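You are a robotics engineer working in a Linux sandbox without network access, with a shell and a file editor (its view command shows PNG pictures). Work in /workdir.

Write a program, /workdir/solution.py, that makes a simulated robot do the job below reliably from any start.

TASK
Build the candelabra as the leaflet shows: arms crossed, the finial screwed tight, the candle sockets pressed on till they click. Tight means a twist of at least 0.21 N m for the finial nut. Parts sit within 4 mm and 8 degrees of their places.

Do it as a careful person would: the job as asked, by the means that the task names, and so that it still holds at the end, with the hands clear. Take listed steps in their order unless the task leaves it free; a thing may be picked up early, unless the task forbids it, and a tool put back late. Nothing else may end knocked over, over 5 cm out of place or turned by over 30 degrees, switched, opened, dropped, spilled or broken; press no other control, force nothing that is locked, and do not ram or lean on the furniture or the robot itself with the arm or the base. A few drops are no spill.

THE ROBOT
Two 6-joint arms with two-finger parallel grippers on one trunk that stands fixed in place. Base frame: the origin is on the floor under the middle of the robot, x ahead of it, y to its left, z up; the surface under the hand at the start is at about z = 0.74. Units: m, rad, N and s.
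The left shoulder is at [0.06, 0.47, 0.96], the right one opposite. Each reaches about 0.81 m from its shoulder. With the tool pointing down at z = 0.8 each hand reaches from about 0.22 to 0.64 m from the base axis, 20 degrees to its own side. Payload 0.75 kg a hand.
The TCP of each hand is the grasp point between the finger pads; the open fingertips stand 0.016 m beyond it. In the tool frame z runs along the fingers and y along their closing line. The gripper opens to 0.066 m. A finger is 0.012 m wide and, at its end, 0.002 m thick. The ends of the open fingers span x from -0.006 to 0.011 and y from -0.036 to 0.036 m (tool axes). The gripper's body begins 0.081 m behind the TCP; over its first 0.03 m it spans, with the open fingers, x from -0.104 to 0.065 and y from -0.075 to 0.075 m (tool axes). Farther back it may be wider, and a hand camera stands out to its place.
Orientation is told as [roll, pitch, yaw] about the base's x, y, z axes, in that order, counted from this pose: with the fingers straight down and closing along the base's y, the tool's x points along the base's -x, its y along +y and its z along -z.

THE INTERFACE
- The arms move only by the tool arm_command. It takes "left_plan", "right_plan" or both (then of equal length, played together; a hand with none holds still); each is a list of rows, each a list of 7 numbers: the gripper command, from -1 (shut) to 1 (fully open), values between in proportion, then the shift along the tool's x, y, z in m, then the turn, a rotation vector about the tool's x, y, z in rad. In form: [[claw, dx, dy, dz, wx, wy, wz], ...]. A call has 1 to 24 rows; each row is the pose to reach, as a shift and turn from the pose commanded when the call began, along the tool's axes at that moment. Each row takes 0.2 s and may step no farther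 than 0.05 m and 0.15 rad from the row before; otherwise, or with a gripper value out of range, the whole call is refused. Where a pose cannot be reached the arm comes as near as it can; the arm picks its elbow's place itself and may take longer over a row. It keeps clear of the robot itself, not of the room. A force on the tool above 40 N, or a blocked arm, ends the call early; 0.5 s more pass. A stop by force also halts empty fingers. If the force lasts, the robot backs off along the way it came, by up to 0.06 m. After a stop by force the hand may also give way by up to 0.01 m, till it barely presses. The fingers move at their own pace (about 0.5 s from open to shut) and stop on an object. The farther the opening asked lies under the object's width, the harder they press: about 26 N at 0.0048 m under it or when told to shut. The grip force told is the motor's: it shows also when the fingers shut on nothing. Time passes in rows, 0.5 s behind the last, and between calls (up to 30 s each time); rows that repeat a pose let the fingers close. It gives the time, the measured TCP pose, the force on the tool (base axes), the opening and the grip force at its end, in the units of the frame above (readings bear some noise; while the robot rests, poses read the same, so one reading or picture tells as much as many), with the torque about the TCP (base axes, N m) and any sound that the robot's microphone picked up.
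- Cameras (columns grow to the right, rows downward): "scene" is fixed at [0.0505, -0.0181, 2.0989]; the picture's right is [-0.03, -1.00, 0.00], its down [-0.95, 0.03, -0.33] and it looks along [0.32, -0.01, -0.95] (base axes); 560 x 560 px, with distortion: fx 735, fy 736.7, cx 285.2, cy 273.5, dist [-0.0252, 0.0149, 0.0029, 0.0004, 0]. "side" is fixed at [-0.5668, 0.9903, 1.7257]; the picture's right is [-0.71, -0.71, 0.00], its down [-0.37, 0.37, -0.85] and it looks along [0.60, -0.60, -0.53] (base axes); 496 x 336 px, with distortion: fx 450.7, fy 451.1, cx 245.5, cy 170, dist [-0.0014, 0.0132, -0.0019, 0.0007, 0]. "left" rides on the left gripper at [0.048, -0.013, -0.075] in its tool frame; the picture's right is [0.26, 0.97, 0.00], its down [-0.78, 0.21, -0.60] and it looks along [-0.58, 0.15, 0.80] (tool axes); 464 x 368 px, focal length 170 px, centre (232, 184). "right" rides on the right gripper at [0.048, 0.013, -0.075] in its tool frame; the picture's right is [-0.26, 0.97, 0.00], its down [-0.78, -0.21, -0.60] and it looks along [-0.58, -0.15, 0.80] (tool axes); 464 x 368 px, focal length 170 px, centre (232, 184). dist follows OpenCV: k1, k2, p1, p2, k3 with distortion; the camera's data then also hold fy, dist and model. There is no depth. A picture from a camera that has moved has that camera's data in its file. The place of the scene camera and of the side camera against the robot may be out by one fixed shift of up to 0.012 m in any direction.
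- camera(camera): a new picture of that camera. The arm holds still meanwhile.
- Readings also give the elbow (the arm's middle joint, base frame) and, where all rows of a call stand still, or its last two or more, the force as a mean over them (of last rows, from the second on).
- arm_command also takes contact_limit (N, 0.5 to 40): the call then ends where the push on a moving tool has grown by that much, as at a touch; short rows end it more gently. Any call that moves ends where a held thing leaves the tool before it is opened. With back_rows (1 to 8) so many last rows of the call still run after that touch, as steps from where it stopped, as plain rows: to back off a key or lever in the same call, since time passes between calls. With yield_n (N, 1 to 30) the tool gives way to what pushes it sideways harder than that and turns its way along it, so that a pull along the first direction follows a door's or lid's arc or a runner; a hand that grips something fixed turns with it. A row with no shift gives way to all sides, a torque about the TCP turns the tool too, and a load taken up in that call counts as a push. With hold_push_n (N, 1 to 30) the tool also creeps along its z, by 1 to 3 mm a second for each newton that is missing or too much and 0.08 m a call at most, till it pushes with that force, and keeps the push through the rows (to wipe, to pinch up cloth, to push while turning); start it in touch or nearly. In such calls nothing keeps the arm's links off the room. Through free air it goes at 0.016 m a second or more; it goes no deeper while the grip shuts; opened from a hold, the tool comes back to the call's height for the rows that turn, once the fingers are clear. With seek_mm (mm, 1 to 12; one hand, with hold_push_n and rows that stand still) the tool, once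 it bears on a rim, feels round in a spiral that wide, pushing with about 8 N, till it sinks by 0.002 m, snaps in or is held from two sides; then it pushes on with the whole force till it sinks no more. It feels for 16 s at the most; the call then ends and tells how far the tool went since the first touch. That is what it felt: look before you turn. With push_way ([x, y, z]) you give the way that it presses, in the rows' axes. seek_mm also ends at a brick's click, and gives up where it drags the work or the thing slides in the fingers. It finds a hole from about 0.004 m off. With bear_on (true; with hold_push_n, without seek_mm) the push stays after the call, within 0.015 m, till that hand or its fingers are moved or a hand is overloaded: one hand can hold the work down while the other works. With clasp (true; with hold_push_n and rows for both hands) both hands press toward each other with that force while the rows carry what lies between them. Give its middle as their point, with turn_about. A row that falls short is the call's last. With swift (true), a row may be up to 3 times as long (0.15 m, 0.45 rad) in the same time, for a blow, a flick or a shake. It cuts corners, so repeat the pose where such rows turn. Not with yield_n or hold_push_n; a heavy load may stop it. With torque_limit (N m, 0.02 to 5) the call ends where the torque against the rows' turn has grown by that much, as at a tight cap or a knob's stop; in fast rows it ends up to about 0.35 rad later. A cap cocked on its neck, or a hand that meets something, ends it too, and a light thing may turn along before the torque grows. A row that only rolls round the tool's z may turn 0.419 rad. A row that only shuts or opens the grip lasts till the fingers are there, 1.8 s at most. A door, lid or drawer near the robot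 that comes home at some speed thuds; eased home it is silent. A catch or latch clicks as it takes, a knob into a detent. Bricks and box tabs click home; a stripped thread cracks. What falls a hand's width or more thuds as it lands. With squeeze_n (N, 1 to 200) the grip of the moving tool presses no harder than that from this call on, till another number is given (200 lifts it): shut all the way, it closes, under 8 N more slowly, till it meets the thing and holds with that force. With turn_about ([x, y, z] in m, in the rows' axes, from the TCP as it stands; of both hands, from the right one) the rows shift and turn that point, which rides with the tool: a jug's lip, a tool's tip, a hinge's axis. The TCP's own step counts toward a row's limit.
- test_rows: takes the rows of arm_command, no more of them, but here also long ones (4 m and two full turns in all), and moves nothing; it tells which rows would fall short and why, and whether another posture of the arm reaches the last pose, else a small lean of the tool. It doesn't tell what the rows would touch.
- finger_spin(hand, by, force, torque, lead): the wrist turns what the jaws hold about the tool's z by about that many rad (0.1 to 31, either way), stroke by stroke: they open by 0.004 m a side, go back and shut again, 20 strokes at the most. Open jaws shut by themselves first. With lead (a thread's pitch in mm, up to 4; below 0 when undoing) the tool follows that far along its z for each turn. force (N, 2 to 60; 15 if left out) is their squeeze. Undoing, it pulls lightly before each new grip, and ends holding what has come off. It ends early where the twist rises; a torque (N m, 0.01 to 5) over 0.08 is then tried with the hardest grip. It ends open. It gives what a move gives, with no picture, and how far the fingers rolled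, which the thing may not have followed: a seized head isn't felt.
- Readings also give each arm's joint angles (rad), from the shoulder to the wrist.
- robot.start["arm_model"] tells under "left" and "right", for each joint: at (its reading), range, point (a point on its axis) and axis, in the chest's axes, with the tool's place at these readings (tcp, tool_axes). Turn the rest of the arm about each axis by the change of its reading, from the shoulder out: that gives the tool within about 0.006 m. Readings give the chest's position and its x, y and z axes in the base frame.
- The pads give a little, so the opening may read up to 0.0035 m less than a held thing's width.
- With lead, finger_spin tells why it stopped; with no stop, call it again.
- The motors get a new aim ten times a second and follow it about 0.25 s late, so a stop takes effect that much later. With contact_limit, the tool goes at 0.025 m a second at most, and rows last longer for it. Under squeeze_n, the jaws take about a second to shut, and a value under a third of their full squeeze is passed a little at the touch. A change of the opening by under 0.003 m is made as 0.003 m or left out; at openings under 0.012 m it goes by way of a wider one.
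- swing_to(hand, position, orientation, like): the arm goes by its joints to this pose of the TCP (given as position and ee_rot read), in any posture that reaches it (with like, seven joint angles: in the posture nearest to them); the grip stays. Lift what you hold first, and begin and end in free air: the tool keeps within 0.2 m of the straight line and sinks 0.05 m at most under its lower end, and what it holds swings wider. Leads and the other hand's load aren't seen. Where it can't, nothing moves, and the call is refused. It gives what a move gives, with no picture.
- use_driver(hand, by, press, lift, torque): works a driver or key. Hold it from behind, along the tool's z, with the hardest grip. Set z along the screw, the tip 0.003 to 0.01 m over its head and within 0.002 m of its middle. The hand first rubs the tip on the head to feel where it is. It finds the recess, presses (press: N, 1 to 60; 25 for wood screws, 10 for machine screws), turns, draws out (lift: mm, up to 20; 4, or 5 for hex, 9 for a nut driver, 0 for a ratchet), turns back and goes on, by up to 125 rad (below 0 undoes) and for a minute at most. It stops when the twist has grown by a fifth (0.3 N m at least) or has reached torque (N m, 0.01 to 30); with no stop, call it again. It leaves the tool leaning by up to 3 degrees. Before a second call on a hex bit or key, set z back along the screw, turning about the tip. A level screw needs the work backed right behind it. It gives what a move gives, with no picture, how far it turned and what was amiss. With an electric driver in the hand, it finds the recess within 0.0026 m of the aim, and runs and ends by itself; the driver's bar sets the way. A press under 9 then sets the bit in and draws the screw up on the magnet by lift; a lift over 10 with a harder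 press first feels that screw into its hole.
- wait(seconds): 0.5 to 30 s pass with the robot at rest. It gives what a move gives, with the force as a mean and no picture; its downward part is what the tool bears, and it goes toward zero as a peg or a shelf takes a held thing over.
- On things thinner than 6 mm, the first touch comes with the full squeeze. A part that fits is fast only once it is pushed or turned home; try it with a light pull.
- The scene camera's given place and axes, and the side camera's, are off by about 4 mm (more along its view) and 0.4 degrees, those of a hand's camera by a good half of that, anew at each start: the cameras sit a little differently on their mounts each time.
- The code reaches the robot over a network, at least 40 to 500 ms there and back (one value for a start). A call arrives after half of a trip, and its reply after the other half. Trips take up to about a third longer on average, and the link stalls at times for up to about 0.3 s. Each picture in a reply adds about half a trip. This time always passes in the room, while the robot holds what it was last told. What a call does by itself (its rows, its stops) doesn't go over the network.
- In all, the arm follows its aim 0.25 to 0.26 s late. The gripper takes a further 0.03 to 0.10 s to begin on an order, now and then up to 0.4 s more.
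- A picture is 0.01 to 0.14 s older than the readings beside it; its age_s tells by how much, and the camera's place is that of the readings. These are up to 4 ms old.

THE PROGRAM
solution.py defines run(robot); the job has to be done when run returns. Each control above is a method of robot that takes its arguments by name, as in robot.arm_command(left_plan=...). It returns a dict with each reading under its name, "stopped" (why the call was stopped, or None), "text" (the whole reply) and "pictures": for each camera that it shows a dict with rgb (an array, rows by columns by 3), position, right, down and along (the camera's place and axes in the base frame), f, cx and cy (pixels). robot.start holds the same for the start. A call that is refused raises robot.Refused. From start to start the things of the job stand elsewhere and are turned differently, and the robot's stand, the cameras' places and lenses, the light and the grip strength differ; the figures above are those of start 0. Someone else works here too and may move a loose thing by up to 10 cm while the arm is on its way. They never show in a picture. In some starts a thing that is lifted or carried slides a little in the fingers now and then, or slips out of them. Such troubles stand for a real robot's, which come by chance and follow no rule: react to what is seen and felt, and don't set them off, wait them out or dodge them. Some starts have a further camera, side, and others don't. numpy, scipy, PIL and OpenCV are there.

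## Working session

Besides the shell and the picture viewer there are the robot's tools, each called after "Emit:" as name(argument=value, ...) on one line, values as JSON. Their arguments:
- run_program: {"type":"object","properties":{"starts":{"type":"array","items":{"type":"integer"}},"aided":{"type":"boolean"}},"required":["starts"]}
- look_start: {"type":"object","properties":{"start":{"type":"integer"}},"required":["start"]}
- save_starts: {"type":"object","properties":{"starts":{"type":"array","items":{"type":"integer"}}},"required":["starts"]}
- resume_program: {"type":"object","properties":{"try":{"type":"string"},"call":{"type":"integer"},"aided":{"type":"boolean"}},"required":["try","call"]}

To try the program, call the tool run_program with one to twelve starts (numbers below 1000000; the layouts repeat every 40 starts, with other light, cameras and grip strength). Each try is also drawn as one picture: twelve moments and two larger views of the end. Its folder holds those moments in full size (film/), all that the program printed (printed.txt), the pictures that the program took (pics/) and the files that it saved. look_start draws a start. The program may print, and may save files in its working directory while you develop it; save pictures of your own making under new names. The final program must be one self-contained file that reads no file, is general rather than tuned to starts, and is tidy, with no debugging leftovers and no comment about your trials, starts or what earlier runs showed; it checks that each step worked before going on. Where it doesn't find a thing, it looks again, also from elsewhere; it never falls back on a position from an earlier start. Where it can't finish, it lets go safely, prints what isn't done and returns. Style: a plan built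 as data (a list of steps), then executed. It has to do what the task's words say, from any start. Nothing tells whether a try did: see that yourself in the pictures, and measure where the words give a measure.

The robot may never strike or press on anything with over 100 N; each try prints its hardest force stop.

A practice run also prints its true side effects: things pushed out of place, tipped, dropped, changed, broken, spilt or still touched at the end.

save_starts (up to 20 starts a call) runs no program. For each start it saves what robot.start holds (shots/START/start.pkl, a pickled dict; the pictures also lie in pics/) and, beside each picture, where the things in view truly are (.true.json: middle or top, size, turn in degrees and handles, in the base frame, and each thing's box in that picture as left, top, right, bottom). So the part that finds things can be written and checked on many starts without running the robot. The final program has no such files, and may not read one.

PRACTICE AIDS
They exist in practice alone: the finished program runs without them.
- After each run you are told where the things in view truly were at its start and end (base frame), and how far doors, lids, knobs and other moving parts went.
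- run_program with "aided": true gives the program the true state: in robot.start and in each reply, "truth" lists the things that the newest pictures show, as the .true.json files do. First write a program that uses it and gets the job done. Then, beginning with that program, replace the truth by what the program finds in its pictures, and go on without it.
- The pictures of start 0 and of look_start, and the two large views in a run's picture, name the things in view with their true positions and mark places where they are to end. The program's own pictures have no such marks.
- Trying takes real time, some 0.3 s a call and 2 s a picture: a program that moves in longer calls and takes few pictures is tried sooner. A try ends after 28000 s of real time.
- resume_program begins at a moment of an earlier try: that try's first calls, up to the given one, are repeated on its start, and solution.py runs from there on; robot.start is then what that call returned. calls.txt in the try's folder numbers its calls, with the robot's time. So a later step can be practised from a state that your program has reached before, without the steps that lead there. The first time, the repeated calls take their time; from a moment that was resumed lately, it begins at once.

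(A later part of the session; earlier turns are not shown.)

```bash
cd /workdir && cat src/b_vision.py
```

```text
# ---------------------------------------------------------------- the parts

def annulus(inner, outer, *centres):
    return lambda u, v: np.any([abs(np.hypot(u - c, v) - (inner + outer) / 2) <= (outer - inner) / 2
                                for c in centres or (0,)], axis=0)


def strips(u0, u1, v0, v1):
    return lambda u, v: (abs(u) >= u0) & (abs(u) <= u1) & (abs(v) >= v0) & (abs(v) <= v1)


def rectangle(u, v, z):
    corners = [(u, v, z), (-u, v, z), (-u, -v, z), (u, -v, z)]
    return list(zip(corners, corners[1:] + corners[:1]))


def solid(*circles, sides=28, x=0.0):
    """The corners of the convex solid that these circles (radius, height) span."""
    angles = (np.arange(sides) + 0.5) * 2 * np.pi / sides
    return np.vstack([np.c_[x + r * np.cos(angles), r * np.sin(angles), z + 0 * angles] for r, z in circles])


PIN, FLANGE, PIN_TOP, CUP = 0.095, 0.031, 0.047, 0.034
COLLAR, SQUARE_TOP, ROD_TOP = 0.034, 0.154, 0.169
WITHIN_REACH = (0.14, -0.66), (0.8, 0.62)
CANDLE_HOLES = (-0.078, -0.026, 0.026, 0.078)
MAT, GREY, PURPLE, PINK, WARM, BRIGHT, DIM, SOLID = range(8)

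# Each kind of part, upright with its origin under its middle:
#   rims   circles (radius, height, offset along x) and
#   lines  straight edges that show from above,
#   hulls  convex solids whose outlines show,
#   close  those whose outlines show only in the hand,
#   zones  what a map from above shows at a height round it (tone, height, region),
#   body   upright cylinders (offset along x, radius, height) that enclose it,
#   grip   its width between the fingers, the height at which they hold it and how far beyond the TCP that is,
#   leans  how far the hand may lean for that, if not as it likes,
#   period the turn after which it looks the same, if it is not round,
#   rough  how far its facets stray from a round outline.
# One that may fall over also has
#   tilts  the angles at which it comes to rest,
#   sides  the solids and
#   soles  the circles underneath that show then,
#   fallen its zones when it lies on its side,
#   rights the tilt from which it falls upright when let go, if no hand can turn it all the way.
BEAD = dict(hulls=[solid((0.0117, 0.028), (0.018, 0.019), (0.018, 0.009))], rims=[(0.006, 0.028, 0)], rough=0.0005,
            body=[(0, 0.019, 0.028)], grip=(0.037, 0.014, 0.008), tilts=(0.96, np.pi / 2), soles=[(0.006, 0, 0)],
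            sides=[solid((0.0117, 0.028), (0.018, 0.019), (0.018, 0.009), (0.0117, 0))])
GEM = solid((0.012, 0.0135), (0.0144, 0.02), (0.0144, 0.029), (0.0015, 0.044))
PINS = [solid((0.0035, FLANGE + 0.003), (0.0035, PIN_TOP), sides=12, x=x) for x in (-PIN, PIN)]
BAR = np.array(list(itertools.product((0.016, 0.075), (-0.0045, 0.0045), (0.002, 0.01))))
KINDS = {
    'foot': dict(rims=[(0.07, 0.014, 0), (0.03, 0.023, 0)], grip=(0.009, 0.058, 0.005), leans=(0.75, 0.85, 0.95),
                 body=[(0, 0.07, 0.014), (0, 0.03, 0.024), (0, 0.014, COLLAR)],
                 zones=[(GREY, 0.012, annulus(0, 0.064)), (BRIGHT, 0.012, annulus(0.02, 0.06)),
                        (MAT, 0.008, annulus(0.076, 0.083))]),
    'rod': dict(hulls=[solid((0.0053, COLLAR), (0.0053, SQUARE_TOP - 0.001), sides=4),
                       solid((0.0025, SQUARE_TOP + 0.004), (0.0025, ROD_TOP), sides=12)], body=[(0, 0.005, ROD_TOP)]),
    'rack': dict(lines=rectangle(0.105, 0.0275, 0.025), period=np.pi,
                 body=[(x, 0.0275, 0.025) for x in np.linspace(-0.088, 0.088, 11)],
                 zones=[(WARM, 0.025, strips(0, 0.1, 0, 0.022)), (MAT, 0.02, strips(0, 0.1, 0.035, 0.042)),
                        (MAT, 0.02, strips(0.112, 0.12, 0, 0.025))]),
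    'arm': dict(rims=[(0.0145, 0.014, 0), (0.011, FLANGE, -PIN), (0.011, FLANGE, PIN)], hulls=PINS,
                lines=rectangle(0.004, 0.004, 0.014) + [((0.016 * s, y, 0.011), (0.062 * s, y, 0.011))
                                                        for s in (-1, 1) for y in (-0.006, 0.006)],
                period=np.pi, grip=(0.029, 0.009, 0.009), leans=(0, 0.15, 0.3, 0.45),
                body=[(0, 0.0145, 0.014)] + [(x * s, r, h) for s in (-1, 1) for x, r, h in (
                    (0.022, 0.007, 0.012), (0.034, 0.007, 0.012), (0.046, 0.007, 0.012), (0.058, 0.007, 0.012),
                    (0.07, 0.007, 0.016), (0.08, 0.007, 0.024), (PIN, 0.011, FLANGE), (PIN, 0.004, PIN_TOP))],
                zones=[(GREY, 0.011, strips(0, 0.066, 0, 0.004)), (MAT, 0.011, strips(0.022, 0.07, 0.011, 0.016)),
                       (GREY, 0.014, annulus(0.007, 0.012)), (GREY, FLANGE, annulus(0, 0.009, -PIN, PIN))],
                tilts=(np.pi / 2, 1.77), rights=0.7, soles=[(0.0145, 0, 0)],
                sides=[solid((0.0145, 0), (0.0145, 0.014)), *PINS, BAR, BAR * [-1, 1, 1]],
                fallen=[(GREY, 0.02, strips(0, 0.066, 0, 0.003)), (MAT, 0.015, strips(0, 0.055, 0.013, 0.018)),
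                        (MAT, 0.015, strips(0.095, 0.11, 0, 0.003))]),
    'pin': dict(rims=[(0.011, 0, 0)], hulls=[solid((0.0035, 0.003), (0.0035, PIN_TOP - FLANGE), sides=12)],
                body=[(0, 0.0035, PIN_TOP - FLANGE)]),
    'purple bead': dict(BEAD, zones=[(PURPLE, 0.018, annulus(0.011, 0.016)), (MAT, 0.016, annulus(0.024, 0.028))]),
    'pink bead': dict(BEAD, zones=[(PINK, 0.018, annulus(0.011, 0.016)), (MAT, 0.016, annulus(0.024, 0.028))]),
    'finial': dict(hulls=[GEM], sides=[np.vstack([GEM, solid((0.011, 0))])], tilts=(1.4, np.pi / 2, 2.28),
                   body=[(0, 0.015, 0.044)], grip=(0.028, 0.0245, 0.005), leans=(0,), rough=0.0006,
                   zones=[(PINK, 0.026, annulus(0, 0.011)), (MAT, 0.024, annulus(0.02, 0.024))],
                   soles=[(0.011, 0, 0), (0.0025, 0, 0)],
                   fallen=[(PINK, 0.018, annulus(0, 0.01, -0.004)), (GREY, 0.02, annulus(0, 0.006, 0.015)),
                           (MAT, 0.015, strips(0, 0.02, 0.02, 0.024))]),
    'spacer': dict(rims=[(0.0158, 0.013, 0), (0.006, 0.013, 0)], body=[(0, 0.016, 0.013)], grip=(0.03, 0.009, 0.009),
                   zones=[(GREY, 0.013, annulus(0.008, 0.013)), (BRIGHT, 0.013, annulus(0.008, 0.012)),
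                          (DIM, 0.013, annulus(0, 0.003)), (MAT, 0.012, annulus(0.021, 0.025))],
                   tilts=(np.pi / 2,), sides=[solid((0.0158, 0), (0.0158, 0.013))], soles=[(0.0158, 0, 0), (0.006, 0, 0)],
                   fallen=[(SOLID, 0.028, strips(0, 0.004, 0, 0.01)), (MAT, 0.016, annulus(0.022, 0.026))]),
    'ring': dict(rims=[(0.0255, 0.014, 0), (0.0228, 0.014, 0), (0.004, 0.005, 0)], body=[(0, 0.026, 0.014)],
                 grip=(0.051, 0.009, 0.009),
                 zones=[(GREY, 0.008, annulus(0.008, 0.017)), (GREY, 0.012, annulus(0.018, 0.023)),
                        (MAT, 0.012, annulus(0.032, 0.037))], tilts=(np.pi,), rights=1.4,
                 sides=[solid((0.0255, 0.014), (0.0255, 0.005), (0.014, 0))], soles=[(0.014, 0, 0), (0.004, 0, 0)]),
    'socket': dict(rims=[(0.014, CUP, 0), (0.0108, CUP, 0)], body=[(0, 0.014, CUP)], grip=(0.027, 0.026, 0.006),
                   zones=[(GREY, CUP, annulus(0.009, 0.012)), (GREY, 0.03, annulus(0, 0.006)),
                          (MAT, CUP, annulus(0.018, 0.022))], tilts=(1.31, np.pi / 2, np.pi),
                   close=[solid((0.011, 0), (0.0135, 0.016), (0.0135, CUP))],
                   sides=[solid((0.0105, 0), (0.014, 0.014), (0.014, CUP))], soles=[(0.0105, 0, 0), (0.0035, 0, 0)],
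                   fallen=[(SOLID, 0.022, strips(0, 0.014, 0, 0.007)), (MAT, 0.015, strips(0, 0.018, 0.02, 0.024)),
                           (MAT, 0.015, strips(0.024, 0.028, 0, 0.012))]),
    'candle': dict(hulls=[solid((0.01, 0), (0.01, 0.089))], rims=[(0.01, 0.089, 0)], grip=(0.02, 0.066, 0.006),
                   body=[(0, 0.01, 0.089), (0, 0.004, 0.109)], tilts=(np.pi / 2,), soles=[(0.01, 0, 0)],
                   zones=[(SOLID, height, annulus(0, 0.007)) for height in (0.02, 0.055, 0.089)],
                   sides=[solid((0.01, 0), (0.01, 0.089)), solid((0.003, 0.094), (0.0035, 0.099), (0.0005, 0.109))],
                   fallen=[(SOLID, 0.015, strips(0, 0.042, 0, 0.006)), (MAT, 0.01, strips(0, 0.045, 0.015, 0.019)),
                           (MAT, 0.01, strips(0.052, 0.058, 0.007, 0.012))]),
}


class Part:
    def __init__(self, kind, position, axes=None):
        self.kind, self.shape = kind, KINDS[kind]
        self.p = np.array(position, float)
        self.R = np.eye(3) if axes is None else axes

    @property
    def yaw(self):
        return bearing(self.R[:, 0])

    @property
    def upright(self):
        return bool(self.R[2, 2] > 0.9)

    def at(self, x=0.0, z=0.0):
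        return self.p + self.R @ [x, 0, z]

    @property
    def middle(self):
        return self.at(0, self.shape['body'][0][2] / 2)

    def moved(self, position, axes=None):
        return Part(self.kind, position, self.R if axes is None else axes)

    def outline(self, view):
        """Points on the edges that the part shows in this view, and the edges' directions there."""
        points, along = [np.zeros((0, 3))], [np.zeros((0, 3))]
        eye = (view.c - self.p) @ self.R[:, 2]
        for radius, z, x in [rim for rim in self.shape.get('rims', ()) if eye > rim[1]] + \
                [rim for rim in self.shape.get('soles', ()) if eye < rim[1]]:
            angles = np.linspace(0, 2 * np.pi, int(12 + 1500 * radius), endpoint=False)
            c, s = np.cos(angles), np.sin(angles)
            points.append(np.c_[x + radius * c, radius * s, z + 0 * c])
            along.append(np.c_[-s, c, 0 * c])
        lines = list(self.shape.get('lines', ())) * self.upright
        close = self.shape.get('close', ()) if np.linalg.norm(view.c - self.p) < 0.135 else ()
        for cloud in self.shape.get('hulls' if self.upright else 'sides', close):
            pixels = np.float32(view.project(self.p + cloud @ self.R.T))
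            corners = cloud[cv2.convexHull(pixels, returnPoints=False)[:, 0]]
            lines += zip(corners, np.roll(corners, 1, axis=0))
        for a, b in lines:
            step = np.subtract(b, a)
            count = int(np.linalg.norm(step) / 0.004) + 1
            points.append(a + np.outer((np.arange(count) + 0.5) / count, step))
            along.append(np.tile(step / np.linalg.norm(step), (count, 1)))
        return self.p + np.vstack(points) @ self.R.T, np.vstack(along) @ self.R.T


def hinge(kind):
    """The part's own axis about which it falls over."""
    return np.eye(3)[0 if kind == 'arm' else 1]


def tipped(kind, yaw, tilt):
    return rz(yaw) @ turn(-tilt * hinge(kind))


def resting(kind, place, axes):
    """A part that rests on the table with these axes and with its middle over this place."""
    part = Part(kind, np.zeros(3), axes)
    lowest = 0 if part.upright else (np.vstack(part.shape['sides']) @ axes[2]).min()
    return part.moved(np.r_[(place - part.middle)[:2], TABLE - lowest])


# ---------------------------------------------------------------- pictures

class View:
    """A picture from a pinhole camera at c with the axes R; `free` marks where nothing of the robot is."""

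    def __init__(self, picture):
        self.f, self.middle = picture['f'], np.array([picture['cx'], picture['cy']]) - 0.5
        self.c = np.array(picture['position'], float)
        self.R = Rotation.from_matrix(np.array([picture[k] for k in ('right', 'down', 'along')]).T).as_matrix()
        rgb = np.float32(picture['rgb'])
        self.free = np.ones(rgb.shape[:2], np.float32)
        if 'dist' in picture:
            def lens(fy):
                return np.array([[self.f, 0, self.middle[0]], [0, fy, self.middle[1]], [0, 0, 1]])
            rgb, self.free = (cv2.undistort(image, lens(picture['fy']), np.array(picture['dist'], float), None, lens(self.f))
                              for image in (rgb, self.free))
        self.rgb = cv2.GaussianBlur(rgb, (0, 0), 0.6)

    def project(self, points):
        local = (np.asarray(points) - self.c) @ self.R
        return local[..., :2] / np.maximum(local[..., 2:], 0.01) * self.f + self.middle

    def on_plane(self, pixel, z):
        ray = self.R @ np.r_[(np.asarray(pixel) - self.middle) / self.f, 1]
        return self.c + ray * (z - self.c[2]) / ray[2]

    @staticmethod
    def sample(image, pixels):
        if not pixels.size:
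            return np.zeros(pixels.shape[:-1] + image.shape[2:])
        return cv2.remap(image, np.float32(pixels[..., 0]), np.float32(pixels[..., 1]), cv2.INTER_LINEAR)

    def region(self, points):
        """The pixels within the outline of these points."""
        outline = cv2.convexHull(np.int32(np.clip(self.project(points), -4000, 4000)))
        return cv2.fillConvexPoly(np.zeros(self.free.shape, np.uint8), outline, 1)

    def covered(self, parts):
        """The pixels that these parts may cover."""
        mask = np.zeros(self.free.shape, np.uint8)
        for x, y, radius, bottom, top in cylinders(*parts):
            mask |= self.region(solid((radius + 0.003, bottom), (radius + 0.003, top)) + [x, y, 0])
        return mask

    def mat_round(self, part, others):
        """The share of mat in what shows round the part."""
        band = (cv2.dilate(self.covered([part]), np.ones((11, 11))) > self.covered([part, *others])) & (self.free > 0.9)
        return self.colours()[band, MAT].mean() if band.any() else 1.0

    def hide_fingers(self, fingers):
        near = cv2.dilate(sum(map(self.region, fingers)), np.ones((25, 25)))
        light = self.rgb.max(axis=2)
        dark = np.uint8(near * (light < max(0.42 * np.median(light[near == 0]), 1.6 * np.median(light[near > 0]))))
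        dark = cv2.morphologyEx(dark, cv2.MORPH_OPEN, np.ones((3, 3)))
        self.free[cv2.dilate(dark, np.ones((5, 5))) > 0] = 0

    def tones(self):
        """Green, blue and brightness of each pixel, as logarithms against those of the mat."""
        red, green, blue = np.moveaxis(np.log(self.rgb + 10), 2, 0)
        tones = np.dstack([green - (red + blue) / 2, blue - red, (red + green + blue) / 3])
        mat = tones[(tones[..., 0] > 0.1) & (abs(tones[..., 1]) < 0.25)]
        return tones - np.float32(np.median(mat, axis=0) if len(mat) else (0.16, 0, 4.8))

    def colours(self):
        """How much each pixel looks like MAT, GREY, PURPLE, PINK, WARM, BRIGHT, DIM and anything SOLID."""
        green, blue, light = np.moveaxis(self.tones(), 2, 0)
        solid = ramp(np.hypot(green, blue / 2), 0.055, 0.115)
        gem = ramp(-green, 0.26, 0.36)
        warm = ramp(-blue, 0.18, 0.3) * (1 - gem)
        pink = gem * ramp(-blue, -0.1, 0.1)
        return np.float32(np.dstack([1 - solid, solid * (1 - gem) * (1 - warm), gem - pink, pink, warm,
                                     ramp(light, -0.3, 0.2), ramp(-light, -0.55, -0.1), solid]))


class Map:
    """What several views show on level planes over a rectangle of the table."""
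    CELL = 0.002

    def __init__(self, views, low, high):
        self.x, self.y = (np.arange(low[k], high[k], self.CELL) for k in (0, 1))
        self.views = [(view, view.colours()) for view in views]
        self.layers = {}

    def layer(self, height):
        if height not in self.layers:
            points = np.stack(np.broadcast_arrays(self.x[:, None], self.y[None, :], TABLE + height), axis=-1)
            total, weights = 0, 1e-6
            for view, colours in self.views:
                pixels, distance = view.project(points), np.linalg.norm(points - view.c, axis=-1)
                steep = ramp((view.c[2] - TABLE - height) / distance, 0.5, 0.9)
                weight = np.float32(view.sample(view.free, pixels) * steep ** 2 * (view.f / distance / 500) ** 2)[..., None]
                total = total + weight * np.dstack([view.sample(colours[..., k:k + 4], pixels) for k in (0, 4)])
                weights = weights + weight
            self.layers[height] = total / np.maximum(weights, 0.02)
        return self.layers[height]

    def score(self, zones, period=None):
        """For each cell: how well a part with these zones fits there (0 to 1), and its best yaw."""
        grid = np.arange(-64, 65) * self.CELL
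        best, yaws = np.zeros((2, len(self.x), len(self.y)), np.float32)
        for yaw in np.arange(0, period, 0.07) if period else [0.0]:
            u, v, _ = np.moveaxis(np.stack(np.broadcast_arrays(grid[:, None], grid[None, :], 0), axis=-1) @ rz(yaw), 2, 0)
            score = 1
            for tone, height, region in zones:
                kernel = np.float32(region(u, v))
                trim = 64 - np.abs(np.argwhere(kernel) - 64).max()
                kernel = kernel[trim:129 - trim, trim:129 - trim]
                score = score * cv2.filter2D(np.ascontiguousarray(self.layer(height)[..., tone]), -1,
                                             kernel / kernel.sum(), borderType=cv2.BORDER_CONSTANT)
            yaws[score > best] = yaw
            best = np.maximum(best, score)
        return cv2.GaussianBlur(best, (0, 0), 0.8), yaws

    def point(self, cell):
        return np.array([self.x[cell[0]], self.y[cell[1]], TABLE])

    def covered(self, part, margin):
        return np.any([np.hypot(self.x[:, None] - x, self.y[None, :] - y) < radius + margin
                       for x, y, radius, _, _ in cylinders(part)], axis=0)


def cylinders(*parts):
    """Upright cylinders (x, y, radius, bottom, top) that enclose the parts."""
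    found = []
    for part in parts:
        for x, radius, height in part.shape['body']:
            if part.upright:
                found.append((*part.at(x)[:2], radius, part.p[2], part.p[2] + height))
            else:
                found += [(*p[:2], radius, p[2] - radius, p[2] + radius)
                          for p in (part.at(x, z) for z in np.linspace(0.008, height - 0.008, 5))]
    return np.array(found).reshape(-1, 5)


def unhidden(points, eye, parts):
    """Which of the points are seen from the eye past these parts."""
    x, y, radius, bottom, top = cylinders(*parts).T[:, :, None]
    ray = eye - points
    first, last = (np.clip((z - points[:, 2]) / np.maximum(ray[:, 2], 1e-4), 0, 1) for z in (bottom, top))
    x, y = x - points[:, 0], y - points[:, 1]
    nearest = np.clip((x * ray[:, 0] + y * ray[:, 1]) / (ray[:, 0] ** 2 + ray[:, 1] ** 2), first, last)
    inside = np.hypot(x - nearest * ray[:, 0], y - nearest * ray[:, 1]) < radius + 0.001
    return ~np.any(inside & (last > first + 0.005), axis=0)


def edges(parts, view, others):
    """The points of the parts' edges that the view shows, and the edges' directions there."""
    found = []
    for part in parts:
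        points, along = part.outline(view)
        seen = view.sample(view.free, view.project(points)[None])[0] > 0.99
        seen &= unhidden(points, view.c, [other for other in (*parts, *others) if other is not part])
        found.append((points[seen], along[seen]))
    return [np.vstack(column) for column in zip(*found)]


def edge_profiles(parts, views, freedom, others, span):
    """For the points of the parts' edges: how many pixels each freedom moves them across the edge, the contrast at
    offsets of up to `span` pixels (by default as far as the freedom takes them), and how sharp they can be."""
    seen, rough = [], parts[0].shape.get('rough', 0.0003)
    for view in views:
        points, along = edges(parts, view, others)
        if len(points) >= 8:
            pixels = view.project(points)
            tangent = view.project(points + 1e-4 * along) - pixels
            tangent /= np.linalg.norm(tangent, axis=1, keepdims=True) + 1e-12
            normal = tangent[:, ::-1] * [1, -1]
            shifted = [view.project(points + 0.01 * (f[:3] + np.cross(f[3:], points - parts[0].p))) for f in freedom]
            seen.append((view, pixels, tangent, normal, ((np.array(shifted) - pixels) * normal).sum(axis=2).T / 0.01,
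                         np.hypot(0.5, rough * view.f / np.linalg.norm(points - view.c, axis=1))))
    if not seen:
        return None
    slope, blur = (np.concatenate([entry[k] for entry in seen]) for k in (4, 5))
    span = span or np.clip(np.ceil(1.6 * np.linalg.norm(slope, axis=1).max()), 2, 24)
    offsets, strengths = np.arange(-span - 1, span + 1.01, 0.5), []
    for view, pixels, tangent, normal, _, _ in seen:
        across = pixels[:, None] + offsets[None, :, None] * normal[:, None]
        profile = sum(view.sample(view.rgb, across + k * tangent[:, None]) for k in (-1, 0, 1)) / 3
        light = profile.mean(axis=2, keepdims=True)
        profile = light + 2.2 * (profile - light)
        strengths.append(np.linalg.norm(profile[:, 2:] - profile[:, :-2], axis=2) / (light.mean(axis=1) + 25))
    return slope, np.vstack(strengths), offsets[1:-1], blur


def fit(parts, views, freedom, others=()):
    """Move the parts as one along `freedom` (rows of a shift and a turn, each as large as it may be off) until their
    edges lie on those of the pictures. Gives the share of the edges that this confirms."""
    freedom, moved, support = np.array(freedom, float), 0, 0.0
    for span in (None, 2.0, 2.0, 1.5):
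        profiles = edge_profiles(parts, views, freedom, others, span)
        if profiles is None:
            return 0.0
        slope, strength, offsets, blur = profiles
        rows = np.arange(len(slope))
        if span is None:
            count = (61, 41, 17, 9, 5, 5)[len(freedom) - 1]
            guesses = np.array(list(itertools.product(np.linspace(-1.5, 1.5, count), repeat=len(freedom))))
            cells = np.rint((guesses @ slope.T - offsets[0]) / 0.5).astype(int) + 1
            merit = np.pad(strength / (strength + 0.15), ((0, 0), (1, 1)))[rows, np.clip(cells, 0, len(offsets) + 1)]
            step = guesses[np.argmax(merit.mean(axis=1) - 0.004 * (guesses ** 2).sum(axis=1))]
        else:
            inner = strength[:, 1:-1]
            peaks = inner * ((inner >= strength[:, :-2]) & (inner > strength[:, 2:]))
            k = np.argmax(peaks * np.exp(-(offsets[1:-1] / span) ** 2), axis=1) + 1
            before, peak, after = strength[rows, k - 1], peaks[rows, k - 1], strength[rows, k + 1]
            error = offsets[k] + 0.25 * (after - before) / np.maximum(2 * peak - before - after, 1e-6) * (peak > 0)
            trust, step = ramp(peak, 0.02, 0.12), np.zeros(len(freedom))
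            for _ in range(4):
                weight = trust / (1 + ((error - slope @ step) / blur) ** 2) / 2
                step = np.linalg.solve(slope.T * weight @ slope + np.eye(len(freedom)),
                                       slope.T * weight @ error - moved)
            support = np.mean(ramp(peak, 0.02, 0.06) * (abs(error - slope @ step) < 1.6 * blur))
        moved = moved + step
        pivot, shift, twist = parts[0].p, (step @ freedom)[:3], turn((step @ freedom)[3:])
        for part in parts:
            part.p, part.R = pivot + shift + twist @ (part.p - pivot), twist @ part.R
    return support


def shifts(*sizes):
    return [np.r_[size * axis, 0, 0, 0] for size, axis in zip(sizes, np.eye(3))]


def turning(axis, size, about=(0, 0, 0)):
    """The freedom to turn about an axis through the point `about`, counted from the part's origin."""
    return np.r_[np.cross(about, axis), axis] * size


def sliding(part, shift):
    """The freedom of a part that rests on the table."""
    freedom = shifts(shift, shift)
    if 'period' in part.shape:
        freedom.append(turning(UP, 12 * shift))
    elif abs(part.R[2, 2]) < 0.9:
        freedom.append(turning(UP, 2.5 * shift / part.shape['body'][0][2], part.middle - part.p))
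    return freedom


def candidates(chart, kind, taken, count, lying):
    """The best places for a part of this kind, as (score, part), away from the parts `taken`."""
    shape, found = KINDS[kind], []
    score, yaws = chart.score(shape['fallen'], 2 * np.pi) if lying else chart.score(shape['zones'], shape.get('period'))
    for part in taken:
        score[chart.covered(part, 0.008)] = 0
    for _ in range(count):
        cell = np.unravel_index(np.argmax(score), score.shape)
        part = resting(kind, chart.point(cell), tipped(kind, yaws[cell], np.pi / 2 * lying))
        found.append((float(score[cell]), part))
        score[chart.covered(part, 0.008)] = 0
    return found


def agreement(part, views, others):
    """How well the views confirm a part where it is, allowing each of them its own small error."""
    return sum(fit([part.moved(part.p)], [view], shifts(0.001, 0.001), others) for view in views) / max(len(views), 1)


def identify(views, guess, others):
    """The pose in which a part near the guess agrees best with the views, as (support, part)."""
    rated, kind = [], guess.kind
    for tilt in (0, *guess.shape.get('tilts', ())):
        step = guess.shape.get('period', np.pi / 6) if 0 < tilt < np.pi else 6
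        for yaw in bearing(guess.R @ hinge(kind)) - bearing(hinge(kind)) + np.arange(0, 6, step):
            part = resting(kind, guess.middle, tipped(kind, yaw, tilt))
            fit([part], views, sliding(part, 0.005), others)
            fit([part], views, sliding(part, 0.0015), others)
            rated.append((agreement(part, views, others), part))
    return max(rated, key=lambda entry: entry[0])


def detect(views, kinds, taken=()):
    """Find one part for each entry of `kinds`, lying as it comes in the kit, as far as the views show them."""
    chart, found, small = Map(views, *WITHIN_REACH), [], []
    for kind in KINDS:
        count = kinds.count(kind)
        for score, part in candidates(chart, kind, [*taken, *found], count + 2, kind == 'finial') if count else ():
            if score > 0.2:
                part.score = score * fit([part], views, sliding(part, 0.002))
                small.append(part)
        if kind in ('foot', 'rack', 'arm'):
            found += sorted(small, key=lambda part: -part.score)[:count]
            small = []
    spots = []
    for part in small:
        spot = next((s for s in spots if apart(s[0].middle, part.middle) < 0.02), None)
        spots.append([part]) if spot is None else spot.append(part)
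    wanted = [kind for kind in kinds if kind not in ('foot', 'rack', 'arm')]
    choice = [[max((p for p in spot if p.kind == kind), key=lambda p: p.score, default=None) for spot in spots]
              for kind in wanted]
    if spots and wanted:
        merit = [[part.score if part else 0 for part in row] for row in choice]
        found += [choice[i][j] for i, j in zip(*linear_sum_assignment(merit, maximize=True)) if choice[i][j]]
    return [part for part in found if part.score > 0.1]
```

```bash
cd /workdir && cat src/c_arm.py src/d_bench.py
```

```text
# ---------------------------------------------------------------- the arms

UPPER_ARM, FOREARM, HAND, BEND = 0.30585, 0.3, 0.19975, 0.196
LOWEST = np.array([-2.6, -1.7, 0.5, -2.9, 0.27, -2.98])
HIGHEST = np.array([2.6, 1.205, 2.95, 2.9, 2.13, 2.98])
STIFFNESS = np.array([250, 300, 250, 70, 70, 15])
WIDEST = 0.066
TOUCH = 4.0  # the upward force that tells a touch from the joints' friction
SHOULDER_JOINT, ROLL_JOINT = np.eye(6)[1], np.eye(6)[5]
SWING, DYING = np.array([0.008, 0, 0.016, 0.012, 0.012, 0.008]), (1, -0.75, 0.58, -0.42, 0.3, -0.15, 0)

# Sections of a finger (z, x from, x to, thickness) and the boxes of the gripper's body (x, y, z ranges).
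FINGER = np.array([(-0.078, -0.028, 0.028, 0.027), (-0.05, -0.028, 0.028, 0.027), (-0.01, -0.0135, 0.016, 0.012),
                   (0.016, -0.004, 0.008, 0.002)])
BODY = [((-0.025, 0.025), (-0.077, 0.077), (-0.102, -0.078)), ((0.025, 0.065), (-0.028, 0.028), (-0.102, -0.081)),
        ((-0.12, -0.04), (-0.026, 0.026), (-0.14, -0.093)), ((-0.04, 0.04), (-0.04, 0.04), (-0.22, -0.102))]


def finger_points(width, side, heights):
    points = []
    for z in heights:
        front, back, thickness = (np.interp(z, FINGER[:, 0], FINGER[:, k]) for k in (1, 2, 3))
        points += [(x, side * (width / 2 + y), z) for x in np.linspace(front, back, 4) for y in (0, thickness)]
    return np.array(points)


@functools.cache
def hand_points(width):
    """Points on the surface of the gripper, in its own axes."""
    points = [finger_points(width, side, (0.016, 0.008, 0, -0.01, -0.022, -0.036, -0.05, -0.064)) for side in (-1, 1)]
    for box in BODY:
        grid = np.array(list(itertools.product(*(np.linspace(a, b, int((b - a) / 0.022) + 2) for a, b in box))))
        points.append(grid[np.isclose(grid[:, :, None], box).any(axis=(1, 2))])
    return np.vstack(points)


class Arm:
    """One arm. `q` holds its joint angles as read, `aim` those last commanded, `p` and `R` its true tool pose."""
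    SPREAD = np.array([0.02, 0.01, 0.01] + [0.05] * 3 + [0.003] * 3 + [0.004] * 3)

    def __init__(self, robot, name):
        self.robot, self.name = robot, name
        self.side = 1 if name == 'left' else -1
        self.shoulder = np.array([0.06, 0.47 * self.side, 0.96])
        self.error = np.zeros(12)  # of the six joints, then of the camera's place and axes
        self.lag = np.array([[-3, 4, 1, -4, -3, -3], [3, 29, 20, 4, 3, 3]]) / 1000  # while rising, while falling
        self.opening, self.held = WIDEST, None
        self.balks = []  # postures in which the present step has failed
        self.read(robot.start)
        self.aim = self.q - self.lag.mean(axis=0)
        lens = View(robot.start['pictures'][name])
        self.mount = self.R.T @ (lens.c - self.p), self.R.T @ lens.R
        self.rest = self.inverse(np.array([0.04, 0.73 * self.side, 1.05]), attitude(1.6 * self.side))

    def chain(self, q):
        """Elbow, tool place and tool axes at these joint angles."""
        elbow = self.shoulder + UPPER_ARM * (rz(q[0]) @ ry(q[1] + BEND))[:, 2]
        forearm = rz(q[0]) @ ry(q[1] + q[2])
        R = forearm @ rz(q[3]) @ ry(q[4]) @ rz(q[5])
        return elbow, elbow + FOREARM * forearm[:, 2] + HAND * R[:, 2], R

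    def inverse(self, p, R):
        wrist = p - HAND * R[:, 2] - self.shoulder
        cosine = (wrist @ wrist - UPPER_ARM ** 2 - FOREARM ** 2) / (2 * UPPER_ARM * FOREARM)
        fold = np.arccos(np.clip(cosine, -1, 1))
        pitch = np.arctan2(np.hypot(*wrist[:2]), wrist[2]) - np.arctan2(FOREARM * np.sin(fold),
                                                                        UPPER_ARM + FOREARM * np.cos(fold))
        M = (rz(bearing(wrist)) @ ry(pitch + fold)).T @ R
        return np.array([bearing(wrist), pitch - BEND, fold + BEND, bearing(M[:, 2]),
                         np.arccos(np.clip(M[2, 2], -1, 1)), np.arctan2(M[2, 1], -M[2, 0])])

    def pose(self, q):
        return self.chain(q + self.error[:6])[1:]

    def joints(self, p, R, slack=0.0):
        """The joint angles for a tool pose, or None if it is out of reach."""
        q = self.inverse(p, R) - self.error[:6]
        return q if np.all(q > LOWEST - slack) and np.all(q < HIGHEST + slack) else None

    def camera(self, q):
        p, R = self.pose(q)
        return p + R @ (self.mount[0] + self.error[6:9]), R @ turn(self.error[9:]) @ self.mount[1]

    def read(self, reply):
        self.reply, self.width = reply, reply[self.name + '_gripper_width']
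        self.push, self.twist = reply[self.name + '_ft_force'][2], reply[self.name + '_wrist_torque'][2]
        axes = Rotation.from_euler('xyz', reply[self.name + '_ee_rot']).as_matrix() @ DOWNWARD
        self.q = self.inverse(np.array(reply[self.name + '_position']), axes)
        self.p, self.R = self.pose(self.q)

    def heard(self, *sounds):
        return any(sound in line for line in self.reply['text'].splitlines() if 'heard' in line for sound in sounds)

    def look(self):
        view = View(self.robot.camera(camera=self.name)['pictures'][self.name])
        view.eye, view.q = self, self.q
        view.c, view.R = self.camera(self.q)
        view.hide_fingers([self.p + finger_points(self.width, side, (0.016, -0.06)) @ self.R.T for side in (-1, 1)])
        return view

    def rows_between(self, a, b):
        if np.allclose(a[:5], b[:5]):
            return int(abs(b[5] - a[5]) / 0.4) + 1
        poses = [self.chain(q) for q in np.linspace(a, b, 7)]
        return int(6 * max(max(np.linalg.norm(end - p) / 0.046, np.linalg.norm(turn_of(R.T @ axes)) / 0.14)
                           for (_, p, R), (_, end, axes) in zip(poses, poses[1:]))) + 1

    def send(self, aims, **options):
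        """Command these joint angles one after the other."""
        steps = []
        for a, b in zip([self.aim, *aims], aims):
            count = self.rows_between(a, b)
            steps += [a + (b - a) * (k + 1) / count for k in range(count)]
        claw = float(np.clip(2 * self.opening / WIDEST - 1, -1, 1))
        for first in range(0, len(steps), 24):
            _, p0, R0 = self.chain(self.aim)
            rows = [[claw, *(R0.T @ (p - p0)).round(7).tolist(), *turn_of(R0.T @ R).round(7).tolist()]
                    for _, p, R in map(self.chain, steps[first:first + 24])]
            self.read(self.robot.arm_command(**{self.name + '_plan': rows}, **options))
            self.aim = steps[first + len(rows) - 1]
            short = 'out of reach' in self.reply['text'] and 'squeeze_n' not in options
            if short or self.reply['stopped']:
                self.aim = self.q - self.lag.mean(axis=0)
                if 'torque_limit' in options:
                    return
                raise Failed(self.reply['stopped'] or f'the {self.name} arm fell short of its goal')

    def follow(self, path):
        """Pass through these joint angles; each command leads by the lag that friction gives the joint."""
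        aims, lag = [], self.q - self.aim
        for before, q in zip([self.q, *path], path):
            lag = np.where(q - before > 3e-4, self.lag[0], np.where(q - before < -3e-4, self.lag[1], lag))
            aims.append(q - lag)
        self.send(aims)

    def straight(self, p, R, step=0.03):
        """The joint angles along the straight line to a tool pose; it ends with a short step."""
        shift, twist = p - self.p, turn_of(self.R.T @ R)
        count = int(max(np.linalg.norm(shift) / step, np.linalg.norm(twist) / (3.5 * step))) + 1
        path = [self.joints(self.p + shift * t, self.R @ turn(twist * t), 0.06)
                for t in np.r_[1:count, count - 0.3, count] / count]
        if any(q is None for q in path) or np.abs(np.diff([self.q, *path], axis=0)).max() > 1:
            raise Failed(f'the {self.name} arm cannot go straight there')
        return path

    def line(self, p, R=None, step=0.03):
        self.follow(self.straight(p, self.R if R is None else R, step))

    def settle(self, p, R, tolerance=0.001):
        """Take up what friction has left of the way to a tool pose."""
        goal = self.straight(p, R)[-1]
        for _ in range(3):
            if np.linalg.norm(self.p - p) < tolerance or self.push > TOUCH:
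                break
            left, lag = goal - self.q, self.q - self.aim
            lag = np.where(left > 0, np.minimum(self.lag[0], lag), np.maximum(self.lag[1], lag))
            self.send([np.where(abs(left) > np.array([1, 1.5, 2, 3, 3, 6]) / 1000, goal - lag, self.aim)])

    def holding(self, q=None):
        """The part in the hand, where it is at these joint angles."""
        p, R = self.pose(self.q if q is None else q)
        return self.held.moved(p + R @ self.held.p, R @ self.held.R)

    def hold(self, part):
        self.held = part.moved(self.R.T @ (part.p - self.p), self.R.T @ part.R)

    def lowered(self, q, offset, z):
        """These joint angles with the shoulder turned so that the tool's point `offset` is at the height z."""
        for _ in range(3):
            p, R = self.pose(q)
            point = p + R @ offset
            q = q + SHOULDER_JOINT * (point[2] - z) / ((point - self.shoulder) @ level(q[0]))
        return q

    def poise(self, p, R, offset, height, tolerance):
        """Come to rest `height` above a tool pose, so that the shoulder alone will bring the tool's point `offset`
        down on its place. Dying swings leave each joint in the middle of its friction; the wrist does the rest."""
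        goal, target = self.joints(p, R, 0.1), p + R @ offset
        if goal is None:
            raise Failed(f'the {self.name} arm does not reach the place')
        self.follow([self.lowered(goal, offset, target[2] + height + 0.004)])
        middle = self.lag.mean(axis=0)
        aim = self.lowered(goal, offset, target[2] + height) - np.r_[0, self.lag[0, 1], middle[2:]]
        self.send([aim + SWING * size for size in DYING])

        def landing(q):
            place, axes = self.pose(self.lowered(q, offset, target[2]))
            return (place + axes @ offset)[:2]

        for tries in range(8):
            miss = target[:2] - landing(self.q)
            if np.linalg.norm(miss) < tolerance * (1 + 0.1 * tries):
                break
            slope = np.array([landing(self.q + 0.001 * joint) - landing(self.q) for joint in np.eye(6)[3:5]]).T / 0.001
            middle[3:5] += (self.q - self.aim - middle)[3:5] / (tries + 2)
            aim[3:5] = self.q[3:5] + np.linalg.solve(slope.T @ slope + 0.0004 * np.eye(2), slope.T @ miss) - middle[3:5]
            self.send([aim + SWING * [0, 0, 0, 1, 1, 0] * size for size in DYING])

    def sink(self, offset, z):
        """Lower the tool's point `offset` to the height z by the shoulder alone; gives the height it came to."""
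        left = self.lowered(self.q, offset, z)[1] - self.lag[0, 1] - self.aim[1]
        count = int(abs(left) / 0.006) + 1
        self.send([self.aim + SHOULDER_JOINT * left * (k + 1) / count for k in range(count)])
        return (self.p + self.R @ offset)[2]

    def compliance(self, offset):
        """How far each joint's command has to lead for a newton of downward push at the tool's point `offset`."""
        heights = np.array([(p + R @ offset)[2] for p, R in map(self.pose, [self.q, *(self.q + 0.001 * np.eye(6))])])
        return (heights[0] - heights[1:]) / 0.001 / STIFFNESS

    def grip(self, opening, squeeze=200):
        self.opening = opening
        self.send([self.aim], squeeze_n=squeeze)

    def reset(self, q):
        """Go to these joint angles by the robot's own means, so that the commanded pose is known exactly."""
        _, p, R = self.chain(q)
        angles = Rotation.from_matrix(R @ DOWNWARD).as_euler('xyz')
        like = np.insert(q * [-self.side, 1, 1, -self.side, 1, -self.side], 2, 0)
        self.read(self.robot.swing_to(hand=self.name, position=p.tolist(), orientation=angles.tolist(),
                                      like=like.tolist()))
        self.aim = q


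class Overhead:
    """The scene camera."""
    SPREAD = np.array([0.01] * 3 + [0.008] * 3)

    def __init__(self, robot):
        self.robot, self.error = robot, np.zeros(6)
        self.given = View(robot.start['pictures']['scene'])

    def camera(self, _):
        return self.given.c + self.error[:3], turn(self.error[3:]) @ self.given.R

    def look(self):
        view = View(self.robot.camera(camera='scene')['pictures']['scene'])
        view.eye, view.q = self, None
        view.c, view.R = self.camera(None)
        return view


# ---------------------------------------------------------------- calibration

def in_sight(part, view):
    """Whether the view shows the part near enough, from above and clear of the fingers."""
    ray = part.at(0, 0.015) - view.c
    distance = np.linalg.norm(ray)
    return (distance / view.f < 0.0024 and -ray[2] > 0.55 * distance
            and view.sample(view.free, view.project(part.outline(view)[0])[None]).mean() > 0.8)


def align(view, parts):
    """Turn an uncalibrated view until the parts lie on what it shows."""
    colours = cv2.GaussianBlur(view.colours() * view.free[..., None], (0, 0), 1.2)
    turns = Rotation.from_rotvec(list(itertools.product(np.arange(-0.14, 0.141, 0.0175), repeat=3))).as_matrix()
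    u, v = np.random.default_rng(0).uniform(-0.12, 0.12, (2, 60000))
    merit = 0
    for part in parts:
        if np.linalg.norm(part.p - view.c) < 0.45 and part.upright:
            score = 1
            for tone, height, region in part.shape['zones']:
                inside = np.flatnonzero(region(u, v))[:16]
                local = (part.p + np.c_[u[inside], v[inside], 0 * inside + height] @ part.R.T - view.c) @ view.R @ turns
                pixels = local[..., :2] / np.maximum(local[..., 2:], 0.01) * view.f + view.middle
                score = score * view.sample(colours[..., tone], pixels).mean(axis=1)
            merit = merit + score
    view.R = view.R @ turns[np.argmax(merit)]


def sightings(view, parts, reach):
    """(view, part, height, pixel) for each part that the view shows well: where its middle lies in the picture."""
    found = []
    for part in parts:
        if part.kind != 'rack' and part.upright and in_sight(part, view):
            twin = part.moved(part.p)
            if fit([twin], [view], sliding(twin, reach / 1.8 * np.linalg.norm(part.p - view.c) / view.f)) > 0.5:
                height = twin.outline(view)[0][:, 2].mean() - twin.p[2]
                found.append((view, part, height, view.project(twin.at(0, height))))
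    return found


def calibrate(eyes, views, sights):
    """Adjust the errors of arms and cameras, and the parts' places, until all sightings agree."""
    parts = list({id(part): part for _, part, _, _ in sights}.values())
    places = np.array([part.p for part in parts])
    index = np.array([parts.index(part) for _, part, _, _ in sights])
    rows = np.array([views.index(view) for view, _, _, _ in sights])
    lifted = places[index] + np.outer([height for _, _, height, _ in sights], UP)
    pixels = np.array([(pixel - view.middle) / view.f for view, _, _, pixel in sights])
< truncated lines 293-452 >
...ding * arm.side)
                poses = (arm.inverse(np.array([x, y * arm.side, z + rise]), R) for rise in (0, 0.04, 0.08, 0.12))
                q = next((q for q in poses if not self.built or self.clearance(arm, q, WIDEST, self.columns()) > 0.02), None)
                if q is not None:
                    arm.opening = WIDEST
                    self.travel(arm, q, margin=0.02 * bool(self.built))
                    views.append(arm.look())
        return views

    def survey(self):
        """Find the parts from above, then calibrate the arms and their cameras on them."""
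        self.park()
        for eye in (*self.arms, self.overhead):
            eye.error = 0 * eye.error
        scene = self.overhead.look()
        parts = detect([scene], ['foot'] + KIT)
        views = self.look_round()
        for view in views:
            align(view, parts)
        for reach in (6, 3):
            sights = sightings(scene, parts, 2.5) + [s for view in views for s in sightings(view, parts, reach)]
            misses = calibrate([*self.arms, self.overhead], [scene, *views], sights)
        for arm in self.arms:
            arm.read(arm.reply)
            if sum(view.eye is arm and miss < 1 for (view, *_), miss in zip(sights, misses)) < 12:
                raise Failed(f'the {arm.name} camera saw too little to be calibrated')
        self.park()
        scene = self.overhead.look()
        found = detect([scene], ['foot'] + KIT)
        found += detect(views, missing(['foot'] + KIT, found), found)
        if 'foot' in missing(['foot'], found):
            raise Failed('the foot is not to be seen')
        self.built = [part for part in found if part.kind == 'foot']
        self.loose = [part for part in found if part.kind != 'foot']
        self.built.append(Part('rod', self.foot.p))
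        self.find_candles(scene)
        self.mat = Map(views, *AREA).layer(0.005)[..., MAT] > 0.5
        self.map_clutter(scene)
        self.search(scene)

    def scan(self):
        """Look at the whole table afresh: keep the parts that are where they were, and search for the others.
        Tells whether the part that was due has turned out to sit in its place."""
        self.park()
        scene = self.overhead.look()
        if not self.find_foot([scene]) and not self.find_foot(self.look_round()):
            raise Failed('the foot is not to be seen')
        scene.free[scene.covered(self.built) > 0] = 0
        self.loose = [part for part in self.loose if not self.gone(part, scene)]
        if not self.lying('rack'):
            self.loose += detect([scene], ['rack'], self.others())
        self.find_candles(scene)
        self.map_clutter(scene)
        seated = self.due and self.due[0] in self.missing() and self.find_due(*self.due)
        self.due = None
        self.search(scene)
        return seated

    def gone(self, part, scene):
        """Whether the scene camera sees the part's place without the part."""
        twin, others = part.moved(part.p), self.others(part)
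        if len(edges([part], scene, others)[0]) < 0.4 * len(part.outline(scene)[0]):
            return False
        return fit([twin], [scene], sliding(twin, 0.002), others) < 0.45 or apart(twin.p, part.p) > 0.006

    def find_foot(self, views):
        if fit([part.moved(part.p) for part in self.built], views, sliding(self.foot, 0.003)) > 0.45:
            return True
        for foot in detect(views, ['foot']):
            shift = foot.p - self.foot.p
            for part in self.built:
                part.p = part.p + shift
            return True
        return False

    def find_candles(self, scene):
        for rack, x in itertools.product(self.lying('rack'), CANDLE_HOLES):
            candle = Part('candle', rack.at(x, 0.006))
            if 'candle' in self.missing() and all(apart(candle.p, other.p) > 0.02 for other in self.lying('candle')) \
                    and fit([candle.moved(candle.p)], [scene], sliding(candle, 0.0015), self.built) > 0.55:
                self.loose.append(candle)

    def find_due(self, kind, yaw, place):
        """Whether a part that left the hand over its place sits there. One that sticks higher up counts as loose."""
        parts = [Part(kind, place.base.at(0, z), rz(yaw)) for z in np.arange(place.rest, place.mouth + 0.003, 0.003)]
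        views = self.look_at(parts[0].middle, cylinders(parts[-1])[:, 4].max() - 0.015)
        support, part = max(((fit([part], views, sliding(part, 0.002) + [np.r_[0.0015 * UP, 0, 0, 0]], self.others()), part)
                             for part in parts), key=lambda entry: entry[0])
        seated = part.p[2] < place.base.p[2] + place.rest + 0.004
        if support > 0.55:
            (self.built if seated else self.loose).append(part)
        return support > 0.55 and seated

    def missing(self):
        return missing(KIT[1:] + ['candle'] * 4, self.others())

    def search(self, scene):
        """Find the parts that are not accounted for, however they lie: a hand goes and looks at each likely place."""
        for look in (lambda: [scene], self.look_round):
            if not self.missing():
                return
            chart = Map(look(), *WITHIN_REACH)
            guesses = [entry for kind in set(self.missing()) for lying in {False, 'fallen' in KINDS[kind]}
                       for entry in candidates(chart, kind, self.others(), 3, lying)]
            for score, guess in sorted(guesses, key=lambda entry: -entry[0])[:8]:
                if score > 0.1 and guess.kind in self.missing() and \
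                        all(apart(guess.middle, other.middle) > 0.02 for other in self.others()):
                    views = self.look_at(guess.middle, cylinders(guess)[:, 4].max())
                    support, part = identify(views, guess, self.others())
                    if views and support * np.mean([1 + view.mat_round(part, self.others()) for view in views]) > 1.02:
                        self.loose.append(part)
                        self.map_clutter(scene)

    def look_at(self, point, top):
        """Pictures of a point from three sides, taken with the fingers well above the height `top`."""
        views, columns = [], self.columns()
        for side in np.split(HEADINGS, 3):
            for rise in (0.045, 0.09, 0.14):
                poses = [(np.r_[(point - (0.025 + lean * 0.1) * level(heading))[:2], top + rise], attitude(heading, lean))
                         for heading in side[3:-3] for lean in (0, 0.3, 0.6)]
                arm, index = self.best_hand(poses, WIDEST, columns, 0)
                if index is not None:
                    arm.opening = WIDEST
                    self.travel(arm, arm.joints(*poses[index]))
                    views.append(arm.look())
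                    break
        return views

    def map_clutter(self, scene):
        """What is neither mat nor a part counts as low along its edge and as tall farther in."""
        chart = Map([scene], *AREA)
        above = chart.layer(0.005)
        mat = np.where(above[..., MAT] + above[..., SOLID] > 0.9, above[..., MAT] > 0.5, self.mat)
        for part in self.others():
            mat |= chart.covered(part, 0.012 + 0.4 * (cylinders(part)[:, 4].max() - TABLE) * (part in self.loose))
        self.mat = mat = cv2.morphologyEx(np.uint8(mat), cv2.MORPH_OPEN, np.ones((7, 7))) > 0
        rows, columns = np.flatnonzero(mat.sum(axis=1) > 100), np.flatnonzero(mat.sum(axis=0) > 40)
        table = np.zeros(mat.shape, bool)
        table[rows[0]:, :columns[-1]] = True

        def distance(free):
            return cv2.distanceTransform(np.uint8(free), cv2.DIST_L2, 5) * Map.CELL

        depth = distance(table & ~mat)
        self.clutter = [(distance(depth < 0.005) - 0.005, TABLE + 0.04), (distance(depth < 0.022), TABLE + 0.2)]
        self.ground = np.minimum(distance(table), self.clutter[0][0])

    @staticmethod
    def lookup(field, points):
        cells = np.rint((points[..., :2] - AREA[0]) / Map.CELL).astype(int)
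        cells = np.clip(cells, 0, np.subtract(field.shape, 1))
        return field[cells[..., 0], cells[..., 1]]

    def clearance(self, arm, q, opening, columns, held=None):
        """The least gap between the arm, with what it holds, and everything else."""
        elbow, p, R = arm.chain(q + arm.error[:6])
        hand = hand_points(round(opening, 3))
        points = p + hand @ R.T
        gap = (points[hand[:, 2] < -0.04, 2] - TABLE).min()
        if held is not None:
            points = np.vstack([points, p + (held.p + surface(held.kind) @ held.R.T) @ R.T])
        forearm = np.linspace(p - HAND * R[:, 2], elbow, 8)
        for cloud, radius in ((points, 0), (forearm, 0.04)):
            beam = outside(cloud[:, 0] - 0.181, abs(cloud[:, 2] - 0.805) - 0.031)
            fields = [outside(self.lookup(field, cloud), cloud[:, 2] - top) for field, top in self.clutter]
            gap = min(gap, np.min([beam, gaps(cloud, columns), *fields]) - radius)
        plinth = outside(abs(points - arm.shoulder)[:, :2].max(axis=1) - 0.108, points[:, 2] - arm.shoulder[2])
        return min(gap, plinth.min())

    def travel(self, arm, goal, margin=0.02):
        """Take the arm to these joint angles, over whatever is in the way. The other arm goes to rest first."""
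        if goal is None:
            raise Failed(f'the {arm.name} arm does not reach the place')
        if goal is not arm.rest:
            self.park(arm)
        columns, routes = self.columns(), []
        opening = max(arm.opening, arm.width)
        ends = [(q, arm.pose(q)[0]) for q in (arm.q, goal)]
        for height in np.arange(min(p[2] for _, p in ends), 1.26, 0.03):
            a, b = (q - SHOULDER_JOINT * min(max(height - p[2], 0) / apart(p, arm.shoulder), 0.9) for q, p in ends)
            gap = min(self.clearance(arm, q, opening, columns, arm.held)
                      for q in np.linspace(a, b, 2 * arm.rows_between(a, b) + 4))
            routes.append((gap, a, b))
            if gap >= margin:
                break
        gap, a, b = max(routes, key=lambda route: route[0])
        if gap < min(margin, 0.004):
            raise Failed(f'there is no free way for the {arm.name} arm')
        corners = [q for q, before in zip((a, b, goal), (arm.q, a, b)) if abs(q - before).max() > 0.001] or [goal]
        last = [arm.q, *corners][-2]
        arm.follow(corners[:-1] + [goal + (last - goal) * 0.3 / arm.rows_between(last, goal), goal])
        if abs(arm.q - arm.aim - arm.lag.mean(axis=0)).max() > 0.03:
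            arm.reset(arm.aim)

    def park(self, *busy):
        for arm in self.arms:
            if arm not in busy and arm.aim is not arm.rest:
                self.travel(arm, arm.rest)
                arm.reset(arm.rest)

    def best_pose(self, arm, poses, opening, columns, rise, spent=0.0, limit=np.inf):
        """Of these tool poses, the one with the most room and the least strain and lean, as (cost, index)."""
        rated, best = [], (limit, None)
        for index, (p, R) in enumerate(poses):
            q = arm.joints(p, R)
            above = None if q is None else arm.joints(p + rise * UP, R)
            if above is not None:
                balks = sum(abs(q - balk).max() < 0.4 for balk in arm.balks)
                rated.append((spent + max(strain(q), strain(above)) + 1.5 * (1 + R[2, 2]) + balks, index, q))
        for cost, index, q in sorted(rated, key=lambda entry: entry[0]):
            if cost >= best[0]:
                break
            gap = self.clearance(arm, q, opening, columns)
            if gap > 0.003 and cost + 3 * (1 - min(gap / 0.02, 1)) ** 2 < best[0]:
                best = cost + 3 * (1 - min(gap / 0.02, 1)) ** 2, index
        return best

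    def best_hand(self, poses, opening, columns, rise):
        """The arm that takes one of these tool poses best, and the index of that pose."""
        (_, index), arm = min(((self.best_pose(arm, poses, opening, columns, rise), arm) for arm in self.arms),
                              key=lambda option: option[0][0])
        return arm, index

    def plan(self, part, goals, rise, columns):
        """The best Move that takes the part to one of the poses `goals` from `rise` above it; with no goals, the best
        way to pick it up. Where there is none, the cost is infinite."""
        best, likes = Move(np.inf, part), likenesses(part)
        for arm, (cost, held) in itertools.product(self.arms, holds(part)):
            opening, picks = opening_for(held), [tool_pose(like, held) for like in likes]
            cost, pick = self.best_pose(arm, picks, opening, columns, LOOK, cost, best.cost)
            if pick is None or not self.fits_round(part, picks[pick], opening):
                continue
            if not goals:
                best = Move(cost, part, arm, likes[pick].R, held)
                continue
            puts = [tool_pose(goal, held) for goal in goals]
            cost, goal = self.best_pose(arm, puts, min(pinch(held)[0] + 0.01, opening), columns, rise, cost, best.cost)
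            if goal is not None:
                best = Move(cost, part, arm, likes[pick].R, held, goals[goal])
        return best

    @staticmethod
    def fits_round(part, pose, opening):
        """Whether the open hand at this pose keeps clear of the part that it is to take."""
        return gaps(pose[0] + hand_points(round(opening, 3)) @ pose[1].T, cylinders(part)).min() > 0.002

    def spots(self, part, axes, near, columns, count):
        """Free places on the mat for the part with one of these axes, the roomiest and best in reach first."""
        grid = np.array(list(itertools.product(np.arange(0.24, 0.66, 0.015), np.arange(-0.5, 0.55, 0.015), [TABLE])))
        rated = []
        for R in axes:
            model = resting(part.kind, np.zeros(3), R)
            room = np.full(len(grid), 0.035)
            for x, y, radius, _, _ in cylinders(model)[::1 + len(model.shape['body']) // 5]:
                points = grid + [x, y, 0]
                room = np.minimum(room, np.minimum(self.lookup(self.ground, points), gaps(points, columns)) - radius)
            reach = np.hypot(*(grid - near.shoulder).T[:2])
            costs = -60 * room + 20 * np.maximum(abs(reach - 0.42) - 0.08, 0) + np.hypot(*(grid - part.p).T[:2])
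            rated += [(cost, resting(part.kind, point, R)) for cost, point in zip(costs[room > 0.012], grid[room > 0.012])]
        chosen = []
        for _, spot in sorted(rated, key=lambda entry: entry[0]):
            if all(apart(spot.p, other.p) > 0.04 or np.any(spot.R != other.R) for other in chosen):
                chosen.append(spot)
                if len(chosen) == count:
                    break
        return chosen


@functools.cache
def surface(kind):
    """Points on the bottom and top edges of a part's body."""
    return np.vstack([solid((radius, 0), (radius, height), sides=6, x=x) for x, radius, height in KINDS[kind]['body']])
```

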